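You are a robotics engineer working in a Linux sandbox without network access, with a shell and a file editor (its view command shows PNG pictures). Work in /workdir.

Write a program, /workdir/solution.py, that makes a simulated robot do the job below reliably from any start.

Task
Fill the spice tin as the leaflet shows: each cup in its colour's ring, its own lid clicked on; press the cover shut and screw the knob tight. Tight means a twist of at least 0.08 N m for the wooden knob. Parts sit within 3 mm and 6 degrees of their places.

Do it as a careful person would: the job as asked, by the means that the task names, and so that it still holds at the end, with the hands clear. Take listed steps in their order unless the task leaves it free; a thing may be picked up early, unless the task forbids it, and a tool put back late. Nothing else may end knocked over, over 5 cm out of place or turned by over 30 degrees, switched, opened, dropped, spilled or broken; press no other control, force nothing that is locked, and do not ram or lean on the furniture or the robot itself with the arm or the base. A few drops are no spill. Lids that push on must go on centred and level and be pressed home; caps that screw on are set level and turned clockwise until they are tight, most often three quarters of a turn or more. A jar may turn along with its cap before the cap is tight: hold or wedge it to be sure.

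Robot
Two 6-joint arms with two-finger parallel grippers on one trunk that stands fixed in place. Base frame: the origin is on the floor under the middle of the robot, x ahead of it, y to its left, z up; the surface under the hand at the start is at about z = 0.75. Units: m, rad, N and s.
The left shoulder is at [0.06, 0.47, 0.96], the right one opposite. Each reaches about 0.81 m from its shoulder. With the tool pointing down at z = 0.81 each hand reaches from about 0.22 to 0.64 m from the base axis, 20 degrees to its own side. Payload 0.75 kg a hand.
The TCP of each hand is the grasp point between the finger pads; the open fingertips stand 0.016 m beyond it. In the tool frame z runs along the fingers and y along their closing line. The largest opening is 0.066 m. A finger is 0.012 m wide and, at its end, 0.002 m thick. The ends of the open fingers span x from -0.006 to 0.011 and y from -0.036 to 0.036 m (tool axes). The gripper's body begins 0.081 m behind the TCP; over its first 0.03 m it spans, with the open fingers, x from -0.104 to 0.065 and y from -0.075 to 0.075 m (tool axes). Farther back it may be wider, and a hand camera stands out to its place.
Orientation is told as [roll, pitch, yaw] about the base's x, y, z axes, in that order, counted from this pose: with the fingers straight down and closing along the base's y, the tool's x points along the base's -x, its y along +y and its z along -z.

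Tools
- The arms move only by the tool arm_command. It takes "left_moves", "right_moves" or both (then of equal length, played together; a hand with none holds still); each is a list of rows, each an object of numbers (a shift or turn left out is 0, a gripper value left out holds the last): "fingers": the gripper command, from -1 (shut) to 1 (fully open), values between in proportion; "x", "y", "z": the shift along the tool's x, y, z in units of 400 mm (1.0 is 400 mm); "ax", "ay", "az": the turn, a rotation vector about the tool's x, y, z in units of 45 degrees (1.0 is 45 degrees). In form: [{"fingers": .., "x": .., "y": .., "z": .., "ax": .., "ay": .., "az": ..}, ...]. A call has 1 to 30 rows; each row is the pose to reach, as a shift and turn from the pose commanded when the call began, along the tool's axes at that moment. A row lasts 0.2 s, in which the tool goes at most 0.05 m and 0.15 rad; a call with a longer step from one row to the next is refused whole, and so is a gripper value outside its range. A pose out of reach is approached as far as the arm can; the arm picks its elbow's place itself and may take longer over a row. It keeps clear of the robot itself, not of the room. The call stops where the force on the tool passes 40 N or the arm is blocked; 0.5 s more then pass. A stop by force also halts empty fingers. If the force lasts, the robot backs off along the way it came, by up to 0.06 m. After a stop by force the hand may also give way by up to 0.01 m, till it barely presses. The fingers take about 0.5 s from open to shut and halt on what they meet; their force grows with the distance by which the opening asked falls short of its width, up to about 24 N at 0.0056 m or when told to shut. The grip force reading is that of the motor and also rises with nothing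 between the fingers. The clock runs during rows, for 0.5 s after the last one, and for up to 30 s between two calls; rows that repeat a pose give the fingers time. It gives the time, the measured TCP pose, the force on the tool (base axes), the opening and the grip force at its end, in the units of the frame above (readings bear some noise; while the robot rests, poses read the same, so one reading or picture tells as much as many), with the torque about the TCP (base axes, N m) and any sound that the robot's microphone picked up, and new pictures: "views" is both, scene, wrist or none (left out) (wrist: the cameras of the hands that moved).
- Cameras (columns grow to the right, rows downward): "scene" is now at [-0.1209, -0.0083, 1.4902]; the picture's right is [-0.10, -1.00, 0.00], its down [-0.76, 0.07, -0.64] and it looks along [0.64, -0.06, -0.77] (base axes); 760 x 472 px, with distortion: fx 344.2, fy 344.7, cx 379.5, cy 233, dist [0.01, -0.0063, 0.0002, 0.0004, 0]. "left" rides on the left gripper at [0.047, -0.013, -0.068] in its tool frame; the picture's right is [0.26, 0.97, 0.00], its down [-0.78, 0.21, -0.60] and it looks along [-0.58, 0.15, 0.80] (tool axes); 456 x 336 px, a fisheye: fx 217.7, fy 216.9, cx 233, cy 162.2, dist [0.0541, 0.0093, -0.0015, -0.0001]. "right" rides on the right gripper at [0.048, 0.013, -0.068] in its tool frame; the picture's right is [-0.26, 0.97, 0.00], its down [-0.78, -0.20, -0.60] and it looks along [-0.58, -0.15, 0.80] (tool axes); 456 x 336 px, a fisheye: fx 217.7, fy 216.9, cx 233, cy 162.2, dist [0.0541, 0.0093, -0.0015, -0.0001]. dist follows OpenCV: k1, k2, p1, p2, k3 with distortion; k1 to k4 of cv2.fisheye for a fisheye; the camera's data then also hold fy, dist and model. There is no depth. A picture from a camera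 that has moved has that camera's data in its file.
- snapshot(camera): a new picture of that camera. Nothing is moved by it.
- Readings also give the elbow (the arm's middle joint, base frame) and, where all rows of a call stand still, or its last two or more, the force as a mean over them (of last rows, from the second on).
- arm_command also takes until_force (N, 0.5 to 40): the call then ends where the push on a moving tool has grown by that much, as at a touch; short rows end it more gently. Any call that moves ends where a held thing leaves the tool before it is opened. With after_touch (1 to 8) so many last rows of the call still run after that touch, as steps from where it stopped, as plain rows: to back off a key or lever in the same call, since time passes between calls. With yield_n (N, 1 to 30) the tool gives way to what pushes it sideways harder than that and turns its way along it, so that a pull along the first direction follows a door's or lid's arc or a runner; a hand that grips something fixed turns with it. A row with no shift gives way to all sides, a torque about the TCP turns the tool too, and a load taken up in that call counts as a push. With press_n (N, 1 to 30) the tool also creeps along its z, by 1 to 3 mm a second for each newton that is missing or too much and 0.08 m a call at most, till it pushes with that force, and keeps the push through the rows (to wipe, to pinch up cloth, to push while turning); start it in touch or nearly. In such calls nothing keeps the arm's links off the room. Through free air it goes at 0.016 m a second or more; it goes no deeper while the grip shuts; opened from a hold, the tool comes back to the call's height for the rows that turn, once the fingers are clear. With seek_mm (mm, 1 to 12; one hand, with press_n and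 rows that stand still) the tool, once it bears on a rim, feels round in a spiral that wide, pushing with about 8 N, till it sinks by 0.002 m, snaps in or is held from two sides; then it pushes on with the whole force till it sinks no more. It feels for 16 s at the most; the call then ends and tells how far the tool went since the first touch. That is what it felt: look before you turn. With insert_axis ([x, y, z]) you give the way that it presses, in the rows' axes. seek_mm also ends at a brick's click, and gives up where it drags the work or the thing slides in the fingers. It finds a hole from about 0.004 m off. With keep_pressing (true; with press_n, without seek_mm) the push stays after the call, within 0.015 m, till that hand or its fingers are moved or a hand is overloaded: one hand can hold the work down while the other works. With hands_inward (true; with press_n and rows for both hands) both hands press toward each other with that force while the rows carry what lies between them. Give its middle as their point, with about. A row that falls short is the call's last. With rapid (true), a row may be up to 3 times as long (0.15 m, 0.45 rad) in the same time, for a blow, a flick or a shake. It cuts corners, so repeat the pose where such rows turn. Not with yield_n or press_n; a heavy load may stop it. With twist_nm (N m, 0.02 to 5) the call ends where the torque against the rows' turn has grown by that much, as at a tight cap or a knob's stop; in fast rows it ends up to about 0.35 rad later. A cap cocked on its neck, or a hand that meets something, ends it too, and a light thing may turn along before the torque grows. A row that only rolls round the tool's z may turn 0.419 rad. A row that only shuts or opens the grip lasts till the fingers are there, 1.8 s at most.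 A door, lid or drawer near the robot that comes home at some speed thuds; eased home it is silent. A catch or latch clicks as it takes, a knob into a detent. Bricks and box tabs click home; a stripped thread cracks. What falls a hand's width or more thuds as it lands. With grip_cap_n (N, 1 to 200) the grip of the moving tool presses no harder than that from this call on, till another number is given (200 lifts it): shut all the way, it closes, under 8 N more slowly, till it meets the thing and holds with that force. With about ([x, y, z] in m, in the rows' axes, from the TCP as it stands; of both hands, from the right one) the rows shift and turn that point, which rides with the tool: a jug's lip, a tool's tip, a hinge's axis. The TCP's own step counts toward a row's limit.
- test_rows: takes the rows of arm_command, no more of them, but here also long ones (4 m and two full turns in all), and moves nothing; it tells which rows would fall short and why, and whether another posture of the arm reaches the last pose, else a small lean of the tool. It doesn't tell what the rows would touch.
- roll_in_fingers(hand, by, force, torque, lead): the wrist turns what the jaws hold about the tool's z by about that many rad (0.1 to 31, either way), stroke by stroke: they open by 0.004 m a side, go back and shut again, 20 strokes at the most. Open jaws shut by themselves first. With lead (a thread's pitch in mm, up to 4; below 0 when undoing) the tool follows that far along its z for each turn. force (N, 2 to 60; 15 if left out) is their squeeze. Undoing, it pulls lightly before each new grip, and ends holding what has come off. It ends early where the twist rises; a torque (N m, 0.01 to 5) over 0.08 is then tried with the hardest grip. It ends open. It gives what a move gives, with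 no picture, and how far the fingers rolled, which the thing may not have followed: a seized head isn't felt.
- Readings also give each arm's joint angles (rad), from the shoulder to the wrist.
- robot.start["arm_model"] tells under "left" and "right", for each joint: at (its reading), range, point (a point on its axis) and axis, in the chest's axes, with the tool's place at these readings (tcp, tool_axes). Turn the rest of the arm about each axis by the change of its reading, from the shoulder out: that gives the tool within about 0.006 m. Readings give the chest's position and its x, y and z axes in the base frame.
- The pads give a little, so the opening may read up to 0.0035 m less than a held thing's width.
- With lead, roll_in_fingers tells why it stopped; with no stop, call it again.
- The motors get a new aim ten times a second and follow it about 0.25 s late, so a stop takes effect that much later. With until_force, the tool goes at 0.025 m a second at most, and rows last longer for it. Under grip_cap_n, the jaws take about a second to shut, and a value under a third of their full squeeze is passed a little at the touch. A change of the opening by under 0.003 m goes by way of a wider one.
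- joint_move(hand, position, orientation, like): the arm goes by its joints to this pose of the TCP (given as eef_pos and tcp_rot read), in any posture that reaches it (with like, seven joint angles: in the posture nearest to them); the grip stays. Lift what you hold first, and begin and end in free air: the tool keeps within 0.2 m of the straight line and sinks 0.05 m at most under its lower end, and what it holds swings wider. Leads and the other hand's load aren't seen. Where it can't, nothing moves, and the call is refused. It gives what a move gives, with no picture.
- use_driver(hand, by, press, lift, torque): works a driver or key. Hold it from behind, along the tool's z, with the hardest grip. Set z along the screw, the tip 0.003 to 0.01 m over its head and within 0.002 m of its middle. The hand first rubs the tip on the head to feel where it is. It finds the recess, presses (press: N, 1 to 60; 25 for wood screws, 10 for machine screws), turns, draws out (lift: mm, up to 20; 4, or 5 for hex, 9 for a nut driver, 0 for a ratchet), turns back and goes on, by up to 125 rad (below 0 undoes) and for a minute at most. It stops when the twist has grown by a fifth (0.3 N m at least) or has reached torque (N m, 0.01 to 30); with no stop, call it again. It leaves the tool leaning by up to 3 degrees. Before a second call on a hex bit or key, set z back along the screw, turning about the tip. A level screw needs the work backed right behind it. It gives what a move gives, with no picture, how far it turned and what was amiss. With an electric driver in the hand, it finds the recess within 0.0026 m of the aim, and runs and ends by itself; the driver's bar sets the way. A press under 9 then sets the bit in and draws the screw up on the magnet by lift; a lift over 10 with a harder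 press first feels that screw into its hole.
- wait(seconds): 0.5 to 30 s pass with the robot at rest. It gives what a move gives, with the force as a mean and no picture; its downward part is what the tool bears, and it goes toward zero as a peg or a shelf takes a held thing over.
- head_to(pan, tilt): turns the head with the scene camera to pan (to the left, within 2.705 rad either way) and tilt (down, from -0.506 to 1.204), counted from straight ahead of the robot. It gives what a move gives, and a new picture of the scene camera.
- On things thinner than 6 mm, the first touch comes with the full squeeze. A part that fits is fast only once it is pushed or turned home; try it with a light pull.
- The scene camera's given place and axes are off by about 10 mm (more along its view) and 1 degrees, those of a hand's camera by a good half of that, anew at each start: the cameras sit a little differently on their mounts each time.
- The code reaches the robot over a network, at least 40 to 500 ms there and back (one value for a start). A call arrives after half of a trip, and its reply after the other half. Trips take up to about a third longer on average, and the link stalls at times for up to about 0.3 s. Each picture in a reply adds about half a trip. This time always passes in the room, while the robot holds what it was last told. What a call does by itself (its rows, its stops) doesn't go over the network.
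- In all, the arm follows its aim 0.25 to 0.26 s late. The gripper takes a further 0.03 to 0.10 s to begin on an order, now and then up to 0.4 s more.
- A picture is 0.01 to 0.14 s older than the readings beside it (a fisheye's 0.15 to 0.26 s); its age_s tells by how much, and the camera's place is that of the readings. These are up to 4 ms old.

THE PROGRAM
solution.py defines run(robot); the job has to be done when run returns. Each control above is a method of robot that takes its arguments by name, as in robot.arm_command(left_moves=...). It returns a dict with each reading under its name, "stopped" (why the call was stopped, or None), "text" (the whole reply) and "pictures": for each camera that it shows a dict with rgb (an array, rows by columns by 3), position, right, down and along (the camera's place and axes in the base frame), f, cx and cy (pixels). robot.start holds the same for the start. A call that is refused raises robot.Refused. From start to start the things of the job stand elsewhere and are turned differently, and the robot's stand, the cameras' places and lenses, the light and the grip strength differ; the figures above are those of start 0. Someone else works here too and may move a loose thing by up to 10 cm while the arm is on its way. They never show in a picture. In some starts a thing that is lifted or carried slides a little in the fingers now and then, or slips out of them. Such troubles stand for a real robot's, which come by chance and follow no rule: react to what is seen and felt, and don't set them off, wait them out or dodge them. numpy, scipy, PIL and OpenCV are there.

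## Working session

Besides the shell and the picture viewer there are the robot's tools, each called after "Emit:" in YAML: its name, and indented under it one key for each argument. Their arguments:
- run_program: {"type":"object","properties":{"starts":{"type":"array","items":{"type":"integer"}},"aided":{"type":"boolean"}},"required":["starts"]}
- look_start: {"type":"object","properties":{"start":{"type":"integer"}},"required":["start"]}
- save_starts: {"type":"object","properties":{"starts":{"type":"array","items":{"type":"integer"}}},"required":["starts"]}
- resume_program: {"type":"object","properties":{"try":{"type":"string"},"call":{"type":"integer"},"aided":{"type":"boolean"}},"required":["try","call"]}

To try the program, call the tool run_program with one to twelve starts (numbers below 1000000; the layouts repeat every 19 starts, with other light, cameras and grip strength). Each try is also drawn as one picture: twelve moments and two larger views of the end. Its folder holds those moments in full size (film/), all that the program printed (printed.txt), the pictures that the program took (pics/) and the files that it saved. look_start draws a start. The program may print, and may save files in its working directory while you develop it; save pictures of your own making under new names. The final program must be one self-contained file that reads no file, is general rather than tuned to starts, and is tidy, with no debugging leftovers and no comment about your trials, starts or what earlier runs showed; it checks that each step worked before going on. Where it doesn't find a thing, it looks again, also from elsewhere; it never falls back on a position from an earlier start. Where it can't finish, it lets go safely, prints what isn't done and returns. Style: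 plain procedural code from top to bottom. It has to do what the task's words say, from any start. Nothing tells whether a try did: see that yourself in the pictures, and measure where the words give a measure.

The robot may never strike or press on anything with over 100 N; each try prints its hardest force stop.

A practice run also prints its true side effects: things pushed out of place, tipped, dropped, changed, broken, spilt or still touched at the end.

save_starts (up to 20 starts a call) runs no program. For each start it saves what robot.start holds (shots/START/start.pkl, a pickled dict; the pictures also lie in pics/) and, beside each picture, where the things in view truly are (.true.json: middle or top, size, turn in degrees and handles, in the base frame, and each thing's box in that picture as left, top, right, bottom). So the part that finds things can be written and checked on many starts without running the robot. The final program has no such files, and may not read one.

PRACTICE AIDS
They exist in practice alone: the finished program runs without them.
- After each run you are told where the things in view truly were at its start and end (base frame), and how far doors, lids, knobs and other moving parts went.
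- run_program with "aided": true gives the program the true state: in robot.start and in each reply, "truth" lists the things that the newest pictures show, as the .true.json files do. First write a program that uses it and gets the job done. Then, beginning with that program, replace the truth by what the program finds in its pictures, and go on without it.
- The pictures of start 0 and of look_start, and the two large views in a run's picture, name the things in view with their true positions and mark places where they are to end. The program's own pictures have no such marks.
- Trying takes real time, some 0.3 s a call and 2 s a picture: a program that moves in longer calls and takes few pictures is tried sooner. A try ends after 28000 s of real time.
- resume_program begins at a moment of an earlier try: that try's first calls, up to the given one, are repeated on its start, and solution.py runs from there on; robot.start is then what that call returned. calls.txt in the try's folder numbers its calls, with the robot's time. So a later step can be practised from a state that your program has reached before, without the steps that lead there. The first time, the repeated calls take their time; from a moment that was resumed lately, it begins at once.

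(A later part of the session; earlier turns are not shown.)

Emit:
run_program:
  starts: [0,1,2,3,4,5,6,7,8,9,10,11]
  aided: true

```text
start 0: the program ran to its end; ended at 9 s after 3 calls; force stops 0; side effects: none; picture: runs/007_start0/film.png
truly, at the start (base frame, m): green spice cup middle [0.462, 0.377, 0.776], turned -63.0 degrees; brown spice cup middle [0.604, 0.342, 0.779], turned -73.0 degrees; yellow spice cup middle [0.49, 0.11, 0.779], turned -90.0 degrees; red spice cup middle [0.33, 0.11, 0.779], turned -90.0 degrees; blue spice cup middle [0.49, 0.29, 0.779], turned -90.0 degrees; orange spice cup middle [0.41, 0.11, 0.779], turned -90.0 degrees; black spice cup middle [0.46, 0.182, 0.779], turned 34.0 degrees; brass spice spoon middle [0.57, 0.29, 0.786], turned -90.0 degrees; brass pestle middle [0.57, 0.11, 0.787], turned -90.0 degrees; green cup lid middle [0.304, -0.283, 0.764], turned -176.0 degrees; brown cup lid middle [0.33, 0.2, 0.764], turned -90.0 degrees; yellow cup lid middle [0.325, -0.49, 0.762], turned -28.0 degrees; red cup lid middle [0.33, -0.36, 0.764], turned -90.0 degrees; blue cup lid middle [0.314, 0.325, 0.764], turned -169.0 degrees; orange cup lid middle [0.451, -0.211, 0.764], turned 9.0 degrees; black cup lid middle [0.57, 0.2, 0.764], turned -90.0 degrees
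truly, at the end (base frame, m): green spice cup middle [0.462, 0.377, 0.776], turned -63.0 degrees; brown spice cup middle [0.604, 0.342, 0.779], turned -73.0 degrees; yellow spice cup middle [0.49, 0.11, 0.779], turned -90.0 degrees; red spice cup middle [0.33, 0.11, 0.779], turned -90.0 degrees; blue spice cup middle [0.49, 0.29, 0.779], turned -90.0 degrees; orange spice cup middle [0.41, 0.11, 0.779], turned -90.0 degrees; black spice cup middle [0.46, 0.182, 0.779], turned 34.0 degrees; brass spice spoon middle [0.57, 0.29, 0.786], turned -90.0 degrees; brass pestle middle [0.57, 0.11, 0.787], turned -90.0 degrees; green cup lid middle [0.304, -0.283, 0.764], turned -176.0 degrees; brown cup lid middle [0.33, 0.2, 0.764], turned -90.0 degrees; yellow cup lid middle [0.325, -0.49, 0.762], turned -28.0 degrees; red cup lid middle [0.33, -0.36, 0.764], turned -90.0 degrees; blue cup lid middle [0.314, 0.325, 0.764], turned -169.0 degrees; orange cup lid middle [0.451, -0.211, 0.764], turned 9.0 degrees; black cup lid middle [0.57, 0.2, 0.764], turned -90.0 degrees

start 1: the program ran to its end; ended at 8 s after 3 calls; force stops 0; side effects: none; picture: runs/007_start1/film.png
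truly, at the start (base frame, m): green spice cup middle [0.31, 0.261, 0.779], turned -139.0 degrees; brown spice cup middle [0.435, 0.419, 0.777], turned 111.0 degrees; yellow spice cup middle [0.39, 0.16, 0.779], turned -90.0 degrees; red spice cup middle [0.23, 0.16, 0.779], turned -90.0 degrees; blue spice cup middle [0.39, 0.34, 0.779], turned -90.0 degrees; orange spice cup middle [0.307, 0.189, 0.779], turned -90.0 degrees; black spice cup middle [0.39, 0.25, 0.779], turned -90.0 degrees; brass spice spoon middle [0.47, 0.34, 0.786], turned -90.0 degrees; brass pestle middle [0.47, 0.16, 0.787], turned -90.0 degrees; green cup lid middle [0.23, -0.23, 0.764], turned -90.0 degrees; brown cup lid middle [0.23, 0.25, 0.764], turned -90.0 degrees; yellow cup lid middle [0.23, -0.39, 0.764], turned -90.0 degrees; red cup lid middle [0.23, -0.31, 0.764], turned -90.0 degrees; blue cup lid middle [0.288, 0.39, 0.764], turned 75.0 degrees; orange cup lid middle [0.23, -0.15, 0.764], turned -90.0 degrees; black cup lid middle [0.457, 0.222, 0.764], turned 8.0 degrees
truly, at the end (base frame, m): green spice cup middle [0.31, 0.261, 0.779], turned -139.0 degrees; brown spice cup middle [0.435, 0.419, 0.777], turned 111.0 degrees; yellow spice cup middle [0.39, 0.16, 0.779], turned -90.0 degrees; red spice cup middle [0.23, 0.16, 0.779], turned -90.0 degrees; blue spice cup middle [0.39, 0.34, 0.779], turned -90.0 degrees; orange spice cup middle [0.307, 0.189, 0.779], turned -90.0 degrees; black spice cup middle [0.39, 0.25, 0.779], turned -90.0 degrees; brass spice spoon middle [0.47, 0.34, 0.786], turned -90.0 degrees; brass pestle middle [0.47, 0.16, 0.787], turned -90.0 degrees; green cup lid middle [0.23, -0.23, 0.764], turned -90.0 degrees; brown cup lid middle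 [0.23, 0.25, 0.764], turned -90.0 degrees; yellow cup lid middle [0.23, -0.39, 0.764], turned -90.0 degrees; red cup lid middle [0.23, -0.31, 0.764], turned -90.0 degrees; blue cup lid middle [0.288, 0.39, 0.764], turned 75.0 degrees; orange cup lid middle [0.23, -0.15, 0.764], turned -90.0 degrees; black cup lid middle [0.457, 0.222, 0.764], turned 8.0 degrees

start 2: the program ran to its end; ended at 8 s after 3 calls; force stops 0; side effects: none; picture: runs/007_start2/film.png
truly, at the start (base frame, m): green spice cup middle [0.41, 0.1, 0.779], turned -90.0 degrees; brown spice cup middle [0.33, 0.19, 0.779], turned -90.0 degrees; yellow spice cup middle [0.507, 0.274, 0.776], turned -29.0 degrees; red spice cup middle [0.514, 0.011, 0.779], turned 150.0 degrees; blue spice cup middle [0.431, 0.271, 0.777], turned 2.0 degrees; orange spice cup middle [0.327, 0.031, 0.779], turned 170.0 degrees; black spice cup middle [0.49, 0.1, 0.779], turned -90.0 degrees; brass spice spoon middle [0.57, 0.19, 0.786], turned -90.0 degrees; brass pestle middle [0.57, 0.01, 0.787], turned -90.0 degrees; green cup lid middle [0.417, -0.321, 0.764], turned -137.0 degrees; brown cup lid middle [0.596, 0.251, 0.763], turned 25.0 degrees; yellow cup lid middle [0.33, -0.54, 0.764], turned -90.0 degrees; red cup lid middle [0.33, -0.46, 0.764], turned -90.0 degrees; blue cup lid middle [0.507, 0.176, 0.764], turned 6.0 degrees; orange cup lid middle [0.334, -0.333, 0.764], turned -87.0 degrees; black cup lid middle [0.588, 0.14, 0.764], turned 88.0 degrees
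truly, at the end (base frame, m): green spice cup middle [0.41, 0.1, 0.779], turned -90.0 degrees; brown spice cup middle [0.33, 0.19, 0.779], turned -90.0 degrees; yellow spice cup middle [0.507, 0.274, 0.776], turned -29.0 degrees; red spice cup middle [0.514, 0.011, 0.779], turned 150.0 degrees; blue spice cup middle [0.431, 0.271, 0.777], turned 2.0 degrees; orange spice cup middle [0.327, 0.031, 0.779], turned 170.0 degrees; black spice cup middle [0.49, 0.1, 0.779], turned -90.0 degrees; brass spice spoon middle [0.57, 0.19, 0.786], turned -90.0 degrees; brass pestle middle [0.57, 0.01, 0.787], turned -90.0 degrees; green cup lid middle [0.417, -0.321, 0.764], turned -137.0 degrees; brown cup lid middle [0.596, 0.251, 0.763], turned 25.0 degrees; yellow cup lid middle [0.33, -0.54, 0.764], turned -90.0 degrees; red cup lid middle [0.33, -0.46, 0.764], turned -90.0 degrees; blue cup lid middle [0.507, 0.176, 0.764], turned 6.0 degrees; orange cup lid middle [0.334, -0.333, 0.764], turned -87.0 degrees; black cup lid middle [0.588, 0.14, 0.764], turned 88.0 degrees

start 3: the program ran to its end; ended at 9 s after 3 calls; force stops 0; side effects: none; picture: runs/007_start3/film.png
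truly, at the start (base frame, m): green spice cup middle [0.366, 0.422, 0.776], turned -52.0 degrees; brown spice cup middle [0.482, 0.257, 0.779], turned 29.0 degrees; yellow spice cup middle [0.49, 0.16, 0.779], turned -90.0 degrees; red spice cup middle [0.33, 0.16, 0.779], turned -90.0 degrees; blue spice cup middle [0.327, 0.293, 0.779], turned -169.0 degrees; orange spice cup middle [0.403, 0.21, 0.779], turned 165.0 degrees; black spice cup middle [0.531, 0.421, 0.777], turned 4.0 degrees; brass spice spoon middle [0.57, 0.34, 0.786], turned -90.0 degrees; brass pestle middle [0.57, 0.16, 0.787], turned -90.0 degrees; green cup lid middle [0.421, -0.184, 0.764], turned -149.0 degrees; brown cup lid middle [0.612, 0.406, 0.761], turned 100.0 degrees; yellow cup lid middle [0.309, -0.383, 0.764], turned 100.0 degrees; red cup lid middle [0.33, -0.31, 0.764], turned -90.0 degrees; blue cup lid middle [0.41, 0.34, 0.764], turned -90.0 degrees; orange cup lid middle [0.323, -0.185, 0.764], turned -175.0 degrees; black cup lid middle [0.57, 0.25, 0.764], turned -90.0 degrees
truly, at the end (base frame, m): green spice cup middle [0.366, 0.422, 0.776], turned -52.0 degrees; brown spice cup middle [0.482, 0.257, 0.779], turned 29.0 degrees; yellow spice cup middle [0.49, 0.16, 0.779], turned -90.0 degrees; red spice cup middle [0.33, 0.16, 0.779], turned -90.0 degrees; blue spice cup middle [0.327, 0.293, 0.779], turned -169.0 degrees; orange spice cup middle [0.403, 0.21, 0.779], turned 165.0 degrees; black spice cup middle [0.531, 0.421, 0.777], turned 4.0 degrees; brass spice spoon middle [0.57, 0.34, 0.786], turned -90.0 degrees; brass pestle middle [0.57, 0.16, 0.787], turned -90.0 degrees; green cup lid middle [0.421, -0.184, 0.764], turned -149.0 degrees; brown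 cup lid middle [0.612, 0.406, 0.761], turned 100.0 degrees; yellow cup lid middle [0.309, -0.383, 0.764], turned 100.0 degrees; red cup lid middle [0.33, -0.31, 0.764], turned -90.0 degrees; blue cup lid middle [0.41, 0.34, 0.764], turned -90.0 degrees; orange cup lid middle [0.323, -0.185, 0.764], turned -175.0 degrees; black cup lid middle [0.57, 0.25, 0.764], turned -90.0 degrees

start 4: the program ran to its end; ended at 9 s after 3 calls; force stops 0; side effects: none; picture: runs/007_start4/film.png
truly, at the start (base frame, m): green spice cup middle [0.362, 0.406, 0.779], turned 128.0 degrees; brown spice cup middle [0.28, 0.34, 0.779], turned -90.0 degrees; yellow spice cup middle [0.44, 0.16, 0.779], turned -90.0 degrees; red spice cup middle [0.28, 0.192, 0.779], turned -36.0 degrees; blue spice cup middle [0.435, 0.291, 0.779], turned 71.0 degrees; orange spice cup middle [0.258, 0.055, 0.779], turned -94.0 degrees; black spice cup middle [0.495, 0.408, 0.779], turned 92.0 degrees; brass spice spoon middle [0.52, 0.34, 0.786], turned -90.0 degrees; brass pestle middle [0.52, 0.16, 0.787], turned -90.0 degrees; green cup lid middle [0.363, -0.178, 0.764], turned 14.0 degrees; brown cup lid middle [0.357, 0.291, 0.764], turned 100.0 degrees; yellow cup lid middle [0.278, -0.408, 0.764], turned -93.0 degrees; red cup lid middle [0.26, -0.322, 0.764], turned 5.0 degrees; blue cup lid middle [0.262, 0.405, 0.764], turned 92.0 degrees; orange cup lid middle [0.28, -0.15, 0.764], turned -90.0 degrees; black cup lid middle [0.52, 0.25, 0.764], turned -90.0 degrees
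truly, at the end (base frame, m): green spice cup middle [0.362, 0.406, 0.779], turned 128.0 degrees; brown spice cup middle [0.28, 0.34, 0.779], turned -90.0 degrees; yellow spice cup middle [0.44, 0.16, 0.779], turned -90.0 degrees; red spice cup middle [0.28, 0.192, 0.779], turned -36.0 degrees; blue spice cup middle [0.435, 0.291, 0.779], turned 71.0 degrees; orange spice cup middle [0.258, 0.055, 0.779], turned -94.0 degrees; black spice cup middle [0.495, 0.408, 0.779], turned 92.0 degrees; brass spice spoon middle [0.52, 0.34, 0.786], turned -90.0 degrees; brass pestle middle [0.52, 0.16, 0.787], turned -90.0 degrees; green cup lid middle [0.363, -0.178, 0.764], turned 14.0 degrees; brown cup lid middle [0.357, 0.291, 0.764], turned 100.0 degrees; yellow cup lid middle [0.278, -0.408, 0.764], turned -93.0 degrees; red cup lid middle [0.26, -0.322, 0.764], turned 5.0 degrees; blue cup lid middle [0.262, 0.405, 0.764], turned 92.0 degrees; orange cup lid middle [0.28, -0.15, 0.764], turned -90.0 degrees; black cup lid middle [0.52, 0.25, 0.764], turned -90.0 degrees

start 5: the program ran to its end; ended at 9 s after 3 calls; force stops 0; side effects: none; picture: runs/007_start5/film.png
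truly, at the start (base frame, m): green spice cup middle [0.613, 0.352, 0.779], turned 176.0 degrees; brown spice cup middle [0.309, 0.328, 0.779], turned 159.0 degrees; yellow spice cup middle [0.398, 0.092, 0.779], turned -45.0 degrees; red spice cup middle [0.308, 0.125, 0.779], turned 60.0 degrees; blue spice cup middle [0.36, 0.2, 0.779], turned 163.0 degrees; orange spice cup middle [0.525, 0.372, 0.776], turned 10.0 degrees; black spice cup middle [0.476, 0.085, 0.779], turned -180.0 degrees; brass spice spoon middle [0.57, 0.29, 0.786], turned -90.0 degrees; brass pestle middle [0.57, 0.11, 0.787], turned -90.0 degrees; green cup lid middle [0.33, -0.28, 0.764], turned -90.0 degrees; brown cup lid middle [0.49, 0.197, 0.764], turned 118.0 degrees; yellow cup lid middle [0.336, -0.451, 0.764], turned -136.0 degrees; red cup lid middle [0.33, -0.36, 0.764], turned -90.0 degrees; blue cup lid middle [0.428, 0.346, 0.764], turned -5.0 degrees; orange cup lid middle [0.33, -0.2, 0.764], turned -90.0 degrees; black cup lid middle [0.574, 0.16, 0.764], turned -90.0 degrees
truly, at the end (base frame, m): green spice cup middle [0.613, 0.352, 0.779], turned 176.0 degrees; brown spice cup middle [0.309, 0.328, 0.779], turned 159.0 degrees; yellow spice cup middle [0.398, 0.092, 0.779], turned -45.0 degrees; red spice cup middle [0.308, 0.125, 0.779], turned 60.0 degrees; blue spice cup middle [0.36, 0.2, 0.779], turned 163.0 degrees; orange spice cup middle [0.525, 0.372, 0.776], turned 10.0 degrees; black spice cup middle [0.476, 0.085, 0.779], turned -180.0 degrees; brass spice spoon middle [0.57, 0.29, 0.786], turned -90.0 degrees; brass pestle middle [0.57, 0.11, 0.787], turned -90.0 degrees; green cup lid middle [0.33, -0.28, 0.764], turned -90.0 degrees; brown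 cup lid middle [0.49, 0.197, 0.764], turned 118.0 degrees; yellow cup lid middle [0.336, -0.451, 0.764], turned -136.0 degrees; red cup lid middle [0.33, -0.36, 0.764], turned -90.0 degrees; blue cup lid middle [0.428, 0.346, 0.764], turned -5.0 degrees; orange cup lid middle [0.33, -0.2, 0.764], turned -90.0 degrees; black cup lid middle [0.574, 0.16, 0.764], turned -90.0 degrees

start 6: the program ran to its end; ended at 8 s after 3 calls; force stops 0; side effects: none; picture: runs/007_start6/film.png
truly, at the start (base frame, m): green spice cup middle [0.317, 0.32, 0.777], turned 145.0 degrees; brown spice cup middle [0.33, 0.24, 0.779], turned -90.0 degrees; yellow spice cup middle [0.5, 0.038, 0.779], turned -156.0 degrees; red spice cup middle [0.316, 0.062, 0.779], turned -84.0 degrees; blue spice cup middle [0.487, 0.322, 0.776], turned -164.0 degrees; orange spice cup middle [0.405, 0.107, 0.779], turned -24.0 degrees; black spice cup middle [0.49, 0.15, 0.779], turned -90.0 degrees; brass spice spoon middle [0.57, 0.24, 0.786], turned -90.0 degrees; brass pestle middle [0.57, 0.06, 0.787], turned -90.0 degrees; green cup lid middle [0.354, -0.318, 0.764], turned 9.0 degrees; brown cup lid middle [0.33, 0.15, 0.764], turned -90.0 degrees; yellow cup lid middle [0.327, -0.535, 0.763], turned -75.0 degrees; red cup lid middle [0.336, -0.421, 0.764], turned -47.0 degrees; blue cup lid middle [0.596, 0.312, 0.762], turned -148.0 degrees; orange cup lid middle [0.431, -0.282, 0.764], turned 17.0 degrees; black cup lid middle [0.57, 0.15, 0.764], turned -90.0 degrees
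truly, at the end (base frame, m): green spice cup middle [0.317, 0.32, 0.777], turned 145.0 degrees; brown spice cup middle [0.33, 0.24, 0.779], turned -90.0 degrees; yellow spice cup middle [0.5, 0.038, 0.779], turned -156.0 degrees; red spice cup middle [0.316, 0.062, 0.779], turned -84.0 degrees; blue spice cup middle [0.487, 0.322, 0.776], turned -164.0 degrees; orange spice cup middle [0.405, 0.107, 0.779], turned -24.0 degrees; black spice cup middle [0.49, 0.15, 0.779], turned -90.0 degrees; brass spice spoon middle [0.57, 0.24, 0.786], turned -90.0 degrees; brass pestle middle [0.57, 0.06, 0.787], turned -90.0 degrees; green cup lid middle [0.354, -0.318, 0.764], turned 9.0 degrees; brown cup lid middle [0.33, 0.15, 0.764], turned -90.0 degrees; yellow cup lid middle [0.327, -0.535, 0.763], turned -75.0 degrees; red cup lid middle [0.336, -0.421, 0.764], turned -47.0 degrees; blue cup lid middle [0.596, 0.312, 0.762], turned -148.0 degrees; orange cup lid middle [0.431, -0.282, 0.764], turned 17.0 degrees; black cup lid middle [0.57, 0.15, 0.764], turned -90.0 degrees

start 7: the program ran to its end; ended at 8 s after 3 calls; force stops 0; side effects: none; picture: runs/007_start7/film.png
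truly, at the start (base frame, m): green spice cup middle [0.337, 0.422, 0.776], turned -149.0 degrees; brown spice cup middle [0.28, 0.34, 0.779], turned -90.0 degrees; yellow spice cup middle [0.44, 0.16, 0.779], turned -90.0 degrees; red spice cup middle [0.28, 0.16, 0.779], turned -90.0 degrees; blue spice cup middle [0.433, 0.382, 0.779], turned 127.0 degrees; orange spice cup middle [0.363, 0.214, 0.779], turned 3.0 degrees; black spice cup middle [0.44, 0.25, 0.779], turned -90.0 degrees; brass spice spoon middle [0.52, 0.34, 0.786], turned -90.0 degrees; brass pestle middle [0.52, 0.16, 0.787], turned -90.0 degrees; green cup lid middle [0.28, -0.23, 0.764], turned -90.0 degrees; brown cup lid middle [0.28, 0.25, 0.764], turned -90.0 degrees; yellow cup lid middle [0.29, -0.421, 0.764], turned -171.0 degrees; red cup lid middle [0.28, -0.31, 0.764], turned -90.0 degrees; blue cup lid middle [0.529, 0.396, 0.764], turned -15.0 degrees; orange cup lid middle [0.28, -0.15, 0.764], turned -90.0 degrees; black cup lid middle [0.52, 0.25, 0.764], turned -90.0 degrees
truly, at the end (base frame, m): green spice cup middle [0.337, 0.422, 0.776], turned -149.0 degrees; brown spice cup middle [0.28, 0.34, 0.779], turned -90.0 degrees; yellow spice cup middle [0.44, 0.16, 0.779], turned -90.0 degrees; red spice cup middle [0.28, 0.16, 0.779], turned -90.0 degrees; blue spice cup middle [0.433, 0.382, 0.779], turned 127.0 degrees; orange spice cup middle [0.363, 0.214, 0.779], turned 3.0 degrees; black spice cup middle [0.44, 0.25, 0.779], turned -90.0 degrees; brass spice spoon middle [0.52, 0.34, 0.786], turned -90.0 degrees; brass pestle middle [0.52, 0.16, 0.787], turned -90.0 degrees; green cup lid middle [0.28, -0.23, 0.764], turned -90.0 degrees; brown cup lid middle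 [0.28, 0.25, 0.764], turned -90.0 degrees; yellow cup lid middle [0.29, -0.421, 0.764], turned -171.0 degrees; red cup lid middle [0.28, -0.31, 0.764], turned -90.0 degrees; blue cup lid middle [0.529, 0.396, 0.764], turned -15.0 degrees; orange cup lid middle [0.28, -0.15, 0.764], turned -90.0 degrees; black cup lid middle [0.52, 0.25, 0.764], turned -90.0 degrees

start 8: the program ran to its end; ended at 8 s after 3 calls; force stops 0; side effects: none; picture: runs/007_start8/film.png
truly, at the start (base frame, m): green spice cup middle [0.39, 0.178, 0.779], turned -10.0 degrees; brown spice cup middle [0.346, 0.37, 0.777], turned -127.0 degrees; yellow spice cup middle [0.406, 0.103, 0.779], turned -153.0 degrees; red spice cup middle [0.253, 0.006, 0.779], turned 166.0 degrees; blue spice cup middle [0.437, 0.34, 0.779], turned 68.0 degrees; orange spice cup middle [0.288, 0.122, 0.779], turned 60.0 degrees; black spice cup middle [0.457, 0.235, 0.779], turned -2.0 degrees; brass spice spoon middle [0.52, 0.29, 0.786], turned -90.0 degrees; brass pestle middle [0.52, 0.11, 0.787], turned -90.0 degrees; green cup lid middle [0.28, -0.28, 0.764], turned -90.0 degrees; brown cup lid middle [0.28, 0.2, 0.764], turned -90.0 degrees; yellow cup lid middle [0.274, -0.472, 0.764], turned 66.0 degrees; red cup lid middle [0.28, -0.36, 0.764], turned -90.0 degrees; blue cup lid middle [0.29, 0.281, 0.764], turned -29.0 degrees; orange cup lid middle [0.366, -0.212, 0.764], turned 67.0 degrees; black cup lid middle [0.557, 0.364, 0.761], turned -147.0 degrees
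truly, at the end (base frame, m): green spice cup middle [0.39, 0.178, 0.779], turned -10.0 degrees; brown spice cup middle [0.346, 0.37, 0.777], turned -127.0 degrees; yellow spice cup middle [0.406, 0.103, 0.779], turned -153.0 degrees; red spice cup middle [0.253, 0.006, 0.779], turned 166.0 degrees; blue spice cup middle [0.437, 0.34, 0.779], turned 68.0 degrees; orange spice cup middle [0.288, 0.122, 0.779], turned 60.0 degrees; black spice cup middle [0.457, 0.235, 0.779], turned -2.0 degrees; brass spice spoon middle [0.52, 0.29, 0.786], turned -90.0 degrees; brass pestle middle [0.52, 0.11, 0.787], turned -90.0 degrees; green cup lid middle [0.28, -0.28, 0.764], turned -90.0 degrees; brown cup lid middle [0.28, 0.2, 0.764], turned -90.0 degrees; yellow cup lid middle [0.274, -0.472, 0.764], turned 66.0 degrees; red cup lid middle [0.28, -0.36, 0.764], turned -90.0 degrees; blue cup lid middle [0.29, 0.281, 0.764], turned -29.0 degrees; orange cup lid middle [0.366, -0.212, 0.764], turned 67.0 degrees; black cup lid middle [0.557, 0.364, 0.761], turned -147.0 degrees

start 9: the program ran to its end; ended at 9 s after 3 calls; force stops 0; side effects: none; picture: runs/007_start9/film.png
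truly, at the start (base frame, m): green spice cup middle [0.365, 0.185, 0.779], turned -59.0 degrees; brown spice cup middle [0.287, 0.329, 0.779], turned 168.0 degrees; yellow spice cup middle [0.348, 0.11, 0.779], turned 9.0 degrees; red spice cup middle [0.28, 0.11, 0.779], turned -90.0 degrees; blue spice cup middle [0.386, 0.377, 0.776], turned 145.0 degrees; orange spice cup middle [0.523, 0.171, 0.779], turned 105.0 degrees; black spice cup middle [0.442, 0.087, 0.779], turned 30.0 degrees; brass spice spoon middle [0.52, 0.29, 0.786], turned -90.0 degrees; brass pestle middle [0.52, 0.11, 0.787], turned -90.0 degrees; green cup lid middle [0.315, -0.225, 0.764], turned 75.0 degrees; brown cup lid middle [0.28, 0.2, 0.764], turned -90.0 degrees; yellow cup lid middle [0.274, -0.465, 0.764], turned 42.0 degrees; red cup lid middle [0.28, -0.36, 0.764], turned -90.0 degrees; blue cup lid middle [0.36, 0.29, 0.764], turned -90.0 degrees; orange cup lid middle [0.489, -0.212, 0.764], turned 0.0 degrees; black cup lid middle [0.495, 0.367, 0.762], turned -64.0 degrees
truly, at the end (base frame, m): green spice cup middle [0.365, 0.185, 0.779], turned -59.0 degrees; brown spice cup middle [0.287, 0.329, 0.779], turned 168.0 degrees; yellow spice cup middle [0.348, 0.11, 0.779], turned 9.0 degrees; red spice cup middle [0.28, 0.11, 0.779], turned -90.0 degrees; blue spice cup middle [0.386, 0.377, 0.776], turned 145.0 degrees; orange spice cup middle [0.523, 0.171, 0.779], turned 105.0 degrees; black spice cup middle [0.442, 0.087, 0.779], turned 30.0 degrees; brass spice spoon middle [0.52, 0.29, 0.786], turned -90.0 degrees; brass pestle middle [0.52, 0.11, 0.787], turned -90.0 degrees; green cup lid middle [0.315, -0.225, 0.764], turned 75.0 degrees; brown cup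 lid middle [0.28, 0.2, 0.764], turned -90.0 degrees; yellow cup lid middle [0.274, -0.465, 0.764], turned 42.0 degrees; red cup lid middle [0.28, -0.36, 0.764], turned -90.0 degrees; blue cup lid middle [0.36, 0.29, 0.764], turned -90.0 degrees; orange cup lid middle [0.489, -0.212, 0.764], turned 0.0 degrees; black cup lid middle [0.495, 0.367, 0.762], turned -64.0 degrees

start 10: the program ran to its end; ended at 8 s after 3 calls; force stops 0; side effects: none; picture: runs/007_start10/film.png
truly, at the start (base frame, m): green spice cup middle [0.311, -0.006, 0.779], turned -85.0 degrees; brown spice cup middle [0.33, 0.19, 0.779], turned -90.0 degrees; yellow spice cup middle [0.49, 0.01, 0.779], turned -90.0 degrees; red spice cup middle [0.392, 0.186, 0.779], turned -1.0 degrees; blue spice cup middle [0.49, 0.219, 0.779], turned -33.0 degrees; orange spice cup middle [0.39, 0.032, 0.779], turned -87.0 degrees; black spice cup middle [0.49, 0.1, 0.779], turned -90.0 degrees; brass spice spoon middle [0.57, 0.19, 0.786], turned -90.0 degrees; brass pestle middle [0.57, 0.01, 0.787], turned -90.0 degrees; green cup lid middle [0.358, -0.41, 0.764], turned -49.0 degrees; brown cup lid middle [0.315, 0.101, 0.764], turned -157.0 degrees; yellow cup lid middle [0.362, -0.53, 0.764], turned 58.0 degrees; red cup lid middle [0.472, -0.306, 0.764], turned 9.0 degrees; blue cup lid middle [0.575, 0.087, 0.764], turned -46.0 degrees; orange cup lid middle [0.33, -0.3, 0.764], turned -90.0 degrees; black cup lid middle [0.593, 0.268, 0.762], turned 43.0 degrees
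truly, at the end (base frame, m): green spice cup middle [0.311, -0.006, 0.779], turned -85.0 degrees; brown spice cup middle [0.33, 0.19, 0.779], turned -90.0 degrees; yellow spice cup middle [0.49, 0.01, 0.779], turned -90.0 degrees; red spice cup middle [0.392, 0.186, 0.779], turned -1.0 degrees; blue spice cup middle [0.49, 0.219, 0.779], turned -33.0 degrees; orange spice cup middle [0.39, 0.032, 0.779], turned -87.0 degrees; black spice cup middle [0.49, 0.1, 0.779], turned -90.0 degrees; brass spice spoon middle [0.57, 0.19, 0.786], turned -90.0 degrees; brass pestle middle [0.57, 0.01, 0.787], turned -90.0 degrees; green cup lid middle [0.358, -0.41, 0.764], turned -49.0 degrees; brown cup lid middle [0.315, 0.101, 0.764], turned -157.0 degrees; yellow cup lid middle [0.362, -0.53, 0.764], turned 58.0 degrees; red cup lid middle [0.472, -0.306, 0.764], turned 9.0 degrees; blue cup lid middle [0.575, 0.087, 0.764], turned -46.0 degrees; orange cup lid middle [0.33, -0.3, 0.764], turned -90.0 degrees; black cup lid middle [0.593, 0.268, 0.762], turned 43.0 degrees

start 11: the program ran to its end; ended at 8 s after 3 calls; force stops 0; side effects: none; picture: runs/007_start11/film.png
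truly, at the start (base frame, m): green spice cup middle [0.253, 0.07, 0.779], turned -88.0 degrees; brown spice cup middle [0.28, 0.39, 0.779], turned -90.0 degrees; yellow spice cup middle [0.258, 0.296, 0.779], turned 93.0 degrees; red spice cup middle [0.363, 0.378, 0.779], turned 14.0 degrees; blue spice cup middle [0.484, 0.459, 0.779], turned -171.0 degrees; orange spice cup middle [0.42, 0.183, 0.779], turned 94.0 degrees; black spice cup middle [0.44, 0.3, 0.779], turned -90.0 degrees; brass spice spoon middle [0.52, 0.39, 0.786], turned -90.0 degrees; brass pestle middle [0.52, 0.21, 0.787], turned -90.0 degrees; green cup lid middle [0.28, -0.18, 0.764], turned -90.0 degrees; brown cup lid middle [0.258, 0.224, 0.764], turned 103.0 degrees; yellow cup lid middle [0.287, -0.384, 0.763], turned 74.0 degrees; red cup lid middle [0.28, -0.26, 0.764], turned -90.0 degrees; blue cup lid middle [0.334, 0.466, 0.763], turned -59.0 degrees; orange cup lid middle [0.28, -0.1, 0.764], turned -90.0 degrees; black cup lid middle [0.52, 0.3, 0.764], turned -90.0 degrees
truly, at the end (base frame, m): green spice cup middle [0.253, 0.07, 0.779], turned -88.0 degrees; brown spice cup middle [0.28, 0.39, 0.779], turned -90.0 degrees; yellow spice cup middle [0.258, 0.296, 0.779], turned 93.0 degrees; red spice cup middle [0.363, 0.378, 0.779], turned 14.0 degrees; blue spice cup middle [0.484, 0.459, 0.779], turned -171.0 degrees; orange spice cup middle [0.42, 0.183, 0.779], turned 94.0 degrees; black spice cup middle [0.44, 0.3, 0.779], turned -90.0 degrees; brass spice spoon middle [0.52, 0.39, 0.786], turned -90.0 degrees; brass pestle middle [0.52, 0.21, 0.787], turned -90.0 degrees; green cup lid middle [0.28, -0.18, 0.764], turned -90.0 degrees; brown cup lid middle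 [0.258, 0.224, 0.764], turned 103.0 degrees; yellow cup lid middle [0.287, -0.384, 0.763], turned 74.0 degrees; red cup lid middle [0.28, -0.26, 0.764], turned -90.0 degrees; blue cup lid middle [0.334, 0.466, 0.763], turned -59.0 degrees; orange cup lid middle [0.28, -0.1, 0.764], turned -90.0 degrees; black cup lid middle [0.52, 0.3, 0.764], turned -90.0 degrees
```

Emit:
run_program:
  starts: [12,13,14,15,16,17,18]
  aided: true

```text
start 12: the program ran to its end; ended at 7 s after 3 calls; force stops 0; side effects: none; picture: runs/008_start12/film.png
truly, at the start (base frame, m): green spice cup middle [0.31, 0.15, 0.779], turned -90.0 degrees; brown spice cup middle [0.211, 0.25, 0.779], turned 171.0 degrees; yellow spice cup middle [0.39, 0.06, 0.779], turned -90.0 degrees; red spice cup middle [0.205, 0.062, 0.779], turned 110.0 degrees; blue spice cup middle [0.407, 0.327, 0.776], turned -114.0 degrees; orange spice cup middle [0.283, 0.045, 0.779], turned 119.0 degrees; black spice cup middle [0.527, 0.307, 0.776], turned -130.0 degrees; brass spice spoon middle [0.47, 0.24, 0.786], turned -90.0 degrees; brass pestle middle [0.47, 0.06, 0.787], turned -90.0 degrees; green cup lid middle [0.23, -0.33, 0.764], turned -90.0 degrees; brown cup lid middle [0.23, 0.15, 0.764], turned -90.0 degrees; yellow cup lid middle [0.24, -0.509, 0.764], turned -81.0 degrees; red cup lid middle [0.246, -0.404, 0.764], turned 3.0 degrees; blue cup lid middle [0.298, 0.313, 0.763], turned 33.0 degrees; orange cup lid middle [0.36, -0.269, 0.764], turned 63.0 degrees; black cup lid middle [0.459, 0.133, 0.764], turned 103.0 degrees
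truly, at the end (base frame, m): green spice cup middle [0.31, 0.15, 0.779], turned -90.0 degrees; brown spice cup middle [0.211, 0.25, 0.779], turned 171.0 degrees; yellow spice cup middle [0.39, 0.06, 0.779], turned -90.0 degrees; red spice cup middle [0.205, 0.062, 0.779], turned 110.0 degrees; blue spice cup middle [0.407, 0.327, 0.776], turned -114.0 degrees; orange spice cup middle [0.283, 0.045, 0.779], turned 119.0 degrees; black spice cup middle [0.527, 0.307, 0.776], turned -130.0 degrees; brass spice spoon middle [0.47, 0.24, 0.786], turned -90.0 degrees; brass pestle middle [0.47, 0.06, 0.787], turned -90.0 degrees; green cup lid middle [0.23, -0.33, 0.764], turned -90.0 degrees; brown cup lid middle [0.23, 0.15, 0.764], turned -90.0 degrees; yellow cup lid middle [0.24, -0.509, 0.764], turned -81.0 degrees; red cup lid middle [0.246, -0.404, 0.764], turned 3.0 degrees; blue cup lid middle [0.298, 0.313, 0.763], turned 33.0 degrees; orange cup lid middle [0.36, -0.269, 0.764], turned 63.0 degrees; black cup lid middle [0.459, 0.133, 0.764], turned 103.0 degrees

start 13: the program ran to its end; ended at 9 s after 3 calls; force stops 0; side effects: none; picture: runs/008_start13/film.png
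truly, at the start (base frame, m): green spice cup middle [0.503, 0.269, 0.779], turned -88.0 degrees; brown spice cup middle [0.274, 0.371, 0.779], turned 166.0 degrees; yellow spice cup middle [0.442, 0.148, 0.779], turned -120.0 degrees; red spice cup middle [0.28, 0.16, 0.779], turned -90.0 degrees; blue spice cup middle [0.44, 0.34, 0.779], turned -90.0 degrees; orange spice cup middle [0.371, 0.18, 0.779], turned 90.0 degrees; black spice cup middle [0.44, 0.25, 0.779], turned -90.0 degrees; brass spice spoon middle [0.52, 0.34, 0.786], turned -90.0 degrees; brass pestle middle [0.52, 0.16, 0.787], turned -90.0 degrees; green cup lid middle [0.384, -0.225, 0.764], turned 38.0 degrees; brown cup lid middle [0.32, 0.261, 0.764], turned 30.0 degrees; yellow cup lid middle [0.352, -0.419, 0.764], turned 141.0 degrees; red cup lid middle [0.302, -0.307, 0.764], turned -99.0 degrees; blue cup lid middle [0.357, 0.374, 0.764], turned -118.0 degrees; orange cup lid middle [0.265, -0.17, 0.764], turned 135.0 degrees; black cup lid middle [0.52, 0.429, 0.761], turned -94.0 degrees
truly, at the end (base frame, m): green spice cup middle [0.503, 0.269, 0.779], turned -88.0 degrees; brown spice cup middle [0.274, 0.371, 0.779], turned 166.0 degrees; yellow spice cup middle [0.442, 0.148, 0.779], turned -120.0 degrees; red spice cup middle [0.28, 0.16, 0.779], turned -90.0 degrees; blue spice cup middle [0.44, 0.34, 0.779], turned -90.0 degrees; orange spice cup middle [0.371, 0.18, 0.779], turned 90.0 degrees; black spice cup middle [0.44, 0.25, 0.779], turned -90.0 degrees; brass spice spoon middle [0.52, 0.34, 0.786], turned -90.0 degrees; brass pestle middle [0.52, 0.16, 0.787], turned -90.0 degrees; green cup lid middle [0.384, -0.225, 0.764], turned 38.0 degrees; brown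 cup lid middle [0.32, 0.261, 0.764], turned 30.0 degrees; yellow cup lid middle [0.352, -0.419, 0.764], turned 141.0 degrees; red cup lid middle [0.302, -0.307, 0.764], turned -99.0 degrees; blue cup lid middle [0.357, 0.374, 0.764], turned -118.0 degrees; orange cup lid middle [0.265, -0.17, 0.764], turned 135.0 degrees; black cup lid middle [0.52, 0.429, 0.761], turned -94.0 degrees

start 14: the program ran to its end; ended at 9 s after 3 calls; force stops 0; side effects: none; picture: runs/008_start14/film.png
truly, at the start (base frame, m): green spice cup middle [0.332, 0.234, 0.779], turned 44.0 degrees; brown spice cup middle [0.208, 0.379, 0.779], turned 74.0 degrees; yellow spice cup middle [0.39, 0.16, 0.779], turned -90.0 degrees; red spice cup middle [0.318, 0.329, 0.779], turned -89.0 degrees; blue spice cup middle [0.401, 0.395, 0.779], turned 79.0 degrees; orange spice cup middle [0.288, 0.139, 0.779], turned -40.0 degrees; black spice cup middle [0.469, 0.424, 0.776], turned -173.0 degrees; brass spice spoon middle [0.47, 0.34, 0.786], turned -90.0 degrees; brass pestle middle [0.47, 0.16, 0.787], turned -90.0 degrees; green cup lid middle [0.23, -0.23, 0.764], turned -90.0 degrees; brown cup lid middle [0.23, 0.25, 0.764], turned -90.0 degrees; yellow cup lid middle [0.23, -0.39, 0.764], turned -90.0 degrees; red cup lid middle [0.23, -0.31, 0.764], turned -90.0 degrees; blue cup lid middle [0.289, 0.425, 0.761], turned 11.0 degrees; orange cup lid middle [0.23, -0.15, 0.764], turned -90.0 degrees; black cup lid middle [0.408, 0.237, 0.764], turned 6.0 degrees
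truly, at the end (base frame, m): green spice cup middle [0.332, 0.234, 0.779], turned 44.0 degrees; brown spice cup middle [0.208, 0.379, 0.779], turned 74.0 degrees; yellow spice cup middle [0.39, 0.16, 0.779], turned -90.0 degrees; red spice cup middle [0.318, 0.329, 0.779], turned -89.0 degrees; blue spice cup middle [0.401, 0.395, 0.779], turned 79.0 degrees; orange spice cup middle [0.288, 0.139, 0.779], turned -40.0 degrees; black spice cup middle [0.469, 0.424, 0.776], turned -173.0 degrees; brass spice spoon middle [0.47, 0.34, 0.786], turned -90.0 degrees; brass pestle middle [0.47, 0.16, 0.787], turned -90.0 degrees; green cup lid middle [0.23, -0.23, 0.764], turned -90.0 degrees; brown cup lid middle [0.23, 0.25, 0.764], turned -90.0 degrees; yellow cup lid middle [0.23, -0.39, 0.764], turned -90.0 degrees; red cup lid middle [0.23, -0.31, 0.764], turned -90.0 degrees; blue cup lid middle [0.289, 0.425, 0.761], turned 11.0 degrees; orange cup lid middle [0.23, -0.15, 0.764], turned -90.0 degrees; black cup lid middle [0.408, 0.237, 0.764], turned 6.0 degrees

start 15: the program ran to its end; ended at 8 s after 3 calls; force stops 0; side effects: none; picture: runs/008_start15/film.png
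truly, at the start (base frame, m): green spice cup middle [0.46, 0.15, 0.779], turned -90.0 degrees; brown spice cup middle [0.429, 0.322, 0.776], turned -108.0 degrees; yellow spice cup middle [0.542, 0.044, 0.779], turned 3.0 degrees; red spice cup middle [0.38, 0.06, 0.779], turned -90.0 degrees; blue spice cup middle [0.547, 0.218, 0.779], turned -2.0 degrees; orange spice cup middle [0.357, -0.02, 0.779], turned 87.0 degrees; black spice cup middle [0.586, 0.326, 0.776], turned -13.0 degrees; brass spice spoon middle [0.62, 0.24, 0.786], turned -90.0 degrees; brass pestle middle [0.62, 0.06, 0.787], turned -90.0 degrees; green cup lid middle [0.38, -0.33, 0.764], turned -90.0 degrees; brown cup lid middle [0.362, 0.235, 0.764], turned 128.0 degrees; yellow cup lid middle [0.365, -0.51, 0.764], turned -4.0 degrees; red cup lid middle [0.38, -0.41, 0.764], turned -90.0 degrees; blue cup lid middle [0.46, 0.24, 0.764], turned -90.0 degrees; orange cup lid middle [0.38, -0.25, 0.764], turned -90.0 degrees; black cup lid middle [0.565, 0.138, 0.764], turned -61.0 degrees
truly, at the end (base frame, m): green spice cup middle [0.46, 0.15, 0.779], turned -90.0 degrees; brown spice cup middle [0.429, 0.322, 0.776], turned -108.0 degrees; yellow spice cup middle [0.542, 0.044, 0.779], turned 3.0 degrees; red spice cup middle [0.38, 0.06, 0.779], turned -90.0 degrees; blue spice cup middle [0.547, 0.218, 0.779], turned -2.0 degrees; orange spice cup middle [0.357, -0.02, 0.779], turned 87.0 degrees; black spice cup middle [0.586, 0.326, 0.776], turned -13.0 degrees; brass spice spoon middle [0.62, 0.24, 0.786], turned -90.0 degrees; brass pestle middle [0.62, 0.06, 0.787], turned -90.0 degrees; green cup lid middle [0.38, -0.33, 0.764], turned -90.0 degrees; brown cup lid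 middle [0.362, 0.235, 0.764], turned 128.0 degrees; yellow cup lid middle [0.365, -0.51, 0.764], turned -4.0 degrees; red cup lid middle [0.38, -0.41, 0.764], turned -90.0 degrees; blue cup lid middle [0.46, 0.24, 0.764], turned -90.0 degrees; orange cup lid middle [0.38, -0.25, 0.764], turned -90.0 degrees; black cup lid middle [0.565, 0.138, 0.764], turned -61.0 degrees

start 16: the program ran to its end; ended at 9 s after 3 calls; force stops 0; side effects: none; picture: runs/008_start16/film.png
truly, at the start (base frame, m): green spice cup middle [0.318, 0.321, 0.779], turned 172.0 degrees; brown spice cup middle [0.236, 0.4, 0.779], turned 91.0 degrees; yellow spice cup middle [0.39, 0.16, 0.779], turned -90.0 degrees; red spice cup middle [0.23, 0.16, 0.779], turned -90.0 degrees; blue spice cup middle [0.23, 0.274, 0.779], turned -28.0 degrees; orange spice cup middle [0.301, 0.232, 0.779], turned 89.0 degrees; black spice cup middle [0.397, 0.265, 0.779], turned 1.0 degrees; brass spice spoon middle [0.47, 0.34, 0.786], turned -90.0 degrees; brass pestle middle [0.47, 0.16, 0.787], turned -90.0 degrees; green cup lid middle [0.216, -0.16, 0.764], turned 172.0 degrees; brown cup lid middle [0.32, 0.415, 0.763], turned 92.0 degrees; yellow cup lid middle [0.23, -0.39, 0.764], turned -90.0 degrees; red cup lid middle [0.23, -0.31, 0.764], turned -90.0 degrees; blue cup lid middle [0.411, 0.422, 0.761], turned 6.0 degrees; orange cup lid middle [0.335, -0.158, 0.764], turned 110.0 degrees; black cup lid middle [0.47, 0.25, 0.764], turned -90.0 degrees
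truly, at the end (base frame, m): green spice cup middle [0.318, 0.321, 0.779], turned 172.0 degrees; brown spice cup middle [0.236, 0.4, 0.779], turned 91.0 degrees; yellow spice cup middle [0.39, 0.16, 0.779], turned -90.0 degrees; red spice cup middle [0.23, 0.16, 0.779], turned -90.0 degrees; blue spice cup middle [0.23, 0.274, 0.779], turned -28.0 degrees; orange spice cup middle [0.301, 0.232, 0.779], turned 89.0 degrees; black spice cup middle [0.397, 0.265, 0.779], turned 1.0 degrees; brass spice spoon middle [0.47, 0.34, 0.786], turned -90.0 degrees; brass pestle middle [0.47, 0.16, 0.787], turned -90.0 degrees; green cup lid middle [0.216, -0.16, 0.764], turned 172.0 degrees; brown cup lid middle [0.32, 0.415, 0.763], turned 92.0 degrees; yellow cup lid middle [0.23, -0.39, 0.764], turned -90.0 degrees; red cup lid middle [0.23, -0.31, 0.764], turned -90.0 degrees; blue cup lid middle [0.411, 0.422, 0.761], turned 6.0 degrees; orange cup lid middle [0.335, -0.158, 0.764], turned 110.0 degrees; black cup lid middle [0.47, 0.25, 0.764], turned -90.0 degrees

start 17: the program ran to its end; ended at 8 s after 3 calls; force stops 0; side effects: none; picture: runs/008_start17/film.png
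truly, at the start (base frame, m): green spice cup middle [0.41, 0.3, 0.779], turned -90.0 degrees; brown spice cup middle [0.426, 0.377, 0.779], turned -4.0 degrees; yellow spice cup middle [0.49, 0.21, 0.779], turned -90.0 degrees; red spice cup middle [0.308, 0.188, 0.779], turned 32.0 degrees; blue spice cup middle [0.577, 0.469, 0.777], turned -159.0 degrees; orange spice cup middle [0.394, 0.181, 0.779], turned -4.0 degrees; black spice cup middle [0.475, 0.304, 0.779], turned -167.0 degrees; brass spice spoon middle [0.57, 0.39, 0.786], turned -90.0 degrees; brass pestle middle [0.57, 0.21, 0.787], turned -90.0 degrees; green cup lid middle [0.33, -0.18, 0.764], turned -90.0 degrees; brown cup lid middle [0.331, 0.365, 0.764], turned -120.0 degrees; yellow cup lid middle [0.377, -0.351, 0.764], turned -27.0 degrees; red cup lid middle [0.458, -0.242, 0.764], turned 26.0 degrees; blue cup lid middle [0.382, 0.463, 0.763], turned 92.0 degrees; orange cup lid middle [0.33, -0.1, 0.764], turned -90.0 degrees; black cup lid middle [0.559, 0.314, 0.764], turned -43.0 degrees
truly, at the end (base frame, m): green spice cup middle [0.41, 0.3, 0.779], turned -90.0 degrees; brown spice cup middle [0.426, 0.377, 0.779], turned -4.0 degrees; yellow spice cup middle [0.49, 0.21, 0.779], turned -90.0 degrees; red spice cup middle [0.308, 0.188, 0.779], turned 32.0 degrees; blue spice cup middle [0.577, 0.469, 0.777], turned -159.0 degrees; orange spice cup middle [0.394, 0.181, 0.779], turned -4.0 degrees; black spice cup middle [0.475, 0.304, 0.779], turned -167.0 degrees; brass spice spoon middle [0.57, 0.39, 0.786], turned -90.0 degrees; brass pestle middle [0.57, 0.21, 0.787], turned -90.0 degrees; green cup lid middle [0.33, -0.18, 0.764], turned -90.0 degrees; brown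 cup lid middle [0.331, 0.365, 0.764], turned -120.0 degrees; yellow cup lid middle [0.377, -0.351, 0.764], turned -27.0 degrees; red cup lid middle [0.458, -0.242, 0.764], turned 26.0 degrees; blue cup lid middle [0.382, 0.463, 0.763], turned 92.0 degrees; orange cup lid middle [0.33, -0.1, 0.764], turned -90.0 degrees; black cup lid middle [0.559, 0.314, 0.764], turned -43.0 degrees

start 18: the program ran to its end; ended at 9 s after 3 calls; force stops 0; side effects: none; picture: runs/008_start18/film.png
truly, at the start (base frame, m): green spice cup middle [0.429, 0.129, 0.779], turned 109.0 degrees; brown spice cup middle [0.282, 0.236, 0.779], turned 41.0 degrees; yellow spice cup middle [0.539, -0.121, 0.779], turned 89.0 degrees; red spice cup middle [0.28, 0.01, 0.779], turned -90.0 degrees; blue spice cup middle [0.541, 0.25, 0.779], turned -9.0 degrees; orange spice cup middle [0.36, 0.01, 0.779], turned -90.0 degrees; black spice cup middle [0.446, 0.013, 0.779], turned 55.0 degrees; brass spice spoon middle [0.52, 0.19, 0.786], turned -90.0 degrees; brass pestle middle [0.52, 0.01, 0.787], turned -90.0 degrees; green cup lid middle [0.28, -0.38, 0.764], turned -90.0 degrees; brown cup lid middle [0.286, 0.089, 0.764], turned -66.0 degrees; yellow cup lid middle [0.286, -0.582, 0.764], turned -81.0 degrees; red cup lid middle [0.28, -0.46, 0.764], turned -90.0 degrees; blue cup lid middle [0.36, 0.19, 0.764], turned -90.0 degrees; orange cup lid middle [0.26, -0.309, 0.764], turned 81.0 degrees; black cup lid middle [0.52, 0.1, 0.764], turned -90.0 degrees
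truly, at the end (base frame, m): green spice cup middle [0.429, 0.129, 0.779], turned 109.0 degrees; brown spice cup middle [0.282, 0.236, 0.779], turned 41.0 degrees; yellow spice cup middle [0.539, -0.121, 0.779], turned 89.0 degrees; red spice cup middle [0.28, 0.01, 0.779], turned -90.0 degrees; blue spice cup middle [0.541, 0.25, 0.779], turned -9.0 degrees; orange spice cup middle [0.36, 0.01, 0.779], turned -90.0 degrees; black spice cup middle [0.446, 0.013, 0.779], turned 55.0 degrees; brass spice spoon middle [0.52, 0.19, 0.786], turned -90.0 degrees; brass pestle middle [0.52, 0.01, 0.787], turned -90.0 degrees; green cup lid middle [0.28, -0.38, 0.764], turned -90.0 degrees; brown cup lid middle [0.286, 0.089, 0.764], turned -66.0 degrees; yellow cup lid middle [0.286, -0.582, 0.764], turned -81.0 degrees; red cup lid middle [0.28, -0.46, 0.764], turned -90.0 degrees; blue cup lid middle [0.36, 0.19, 0.764], turned -90.0 degrees; orange cup lid middle [0.26, -0.309, 0.764], turned 81.0 degrees; black cup lid middle [0.52, 0.1, 0.764], turned -90.0 degrees
```

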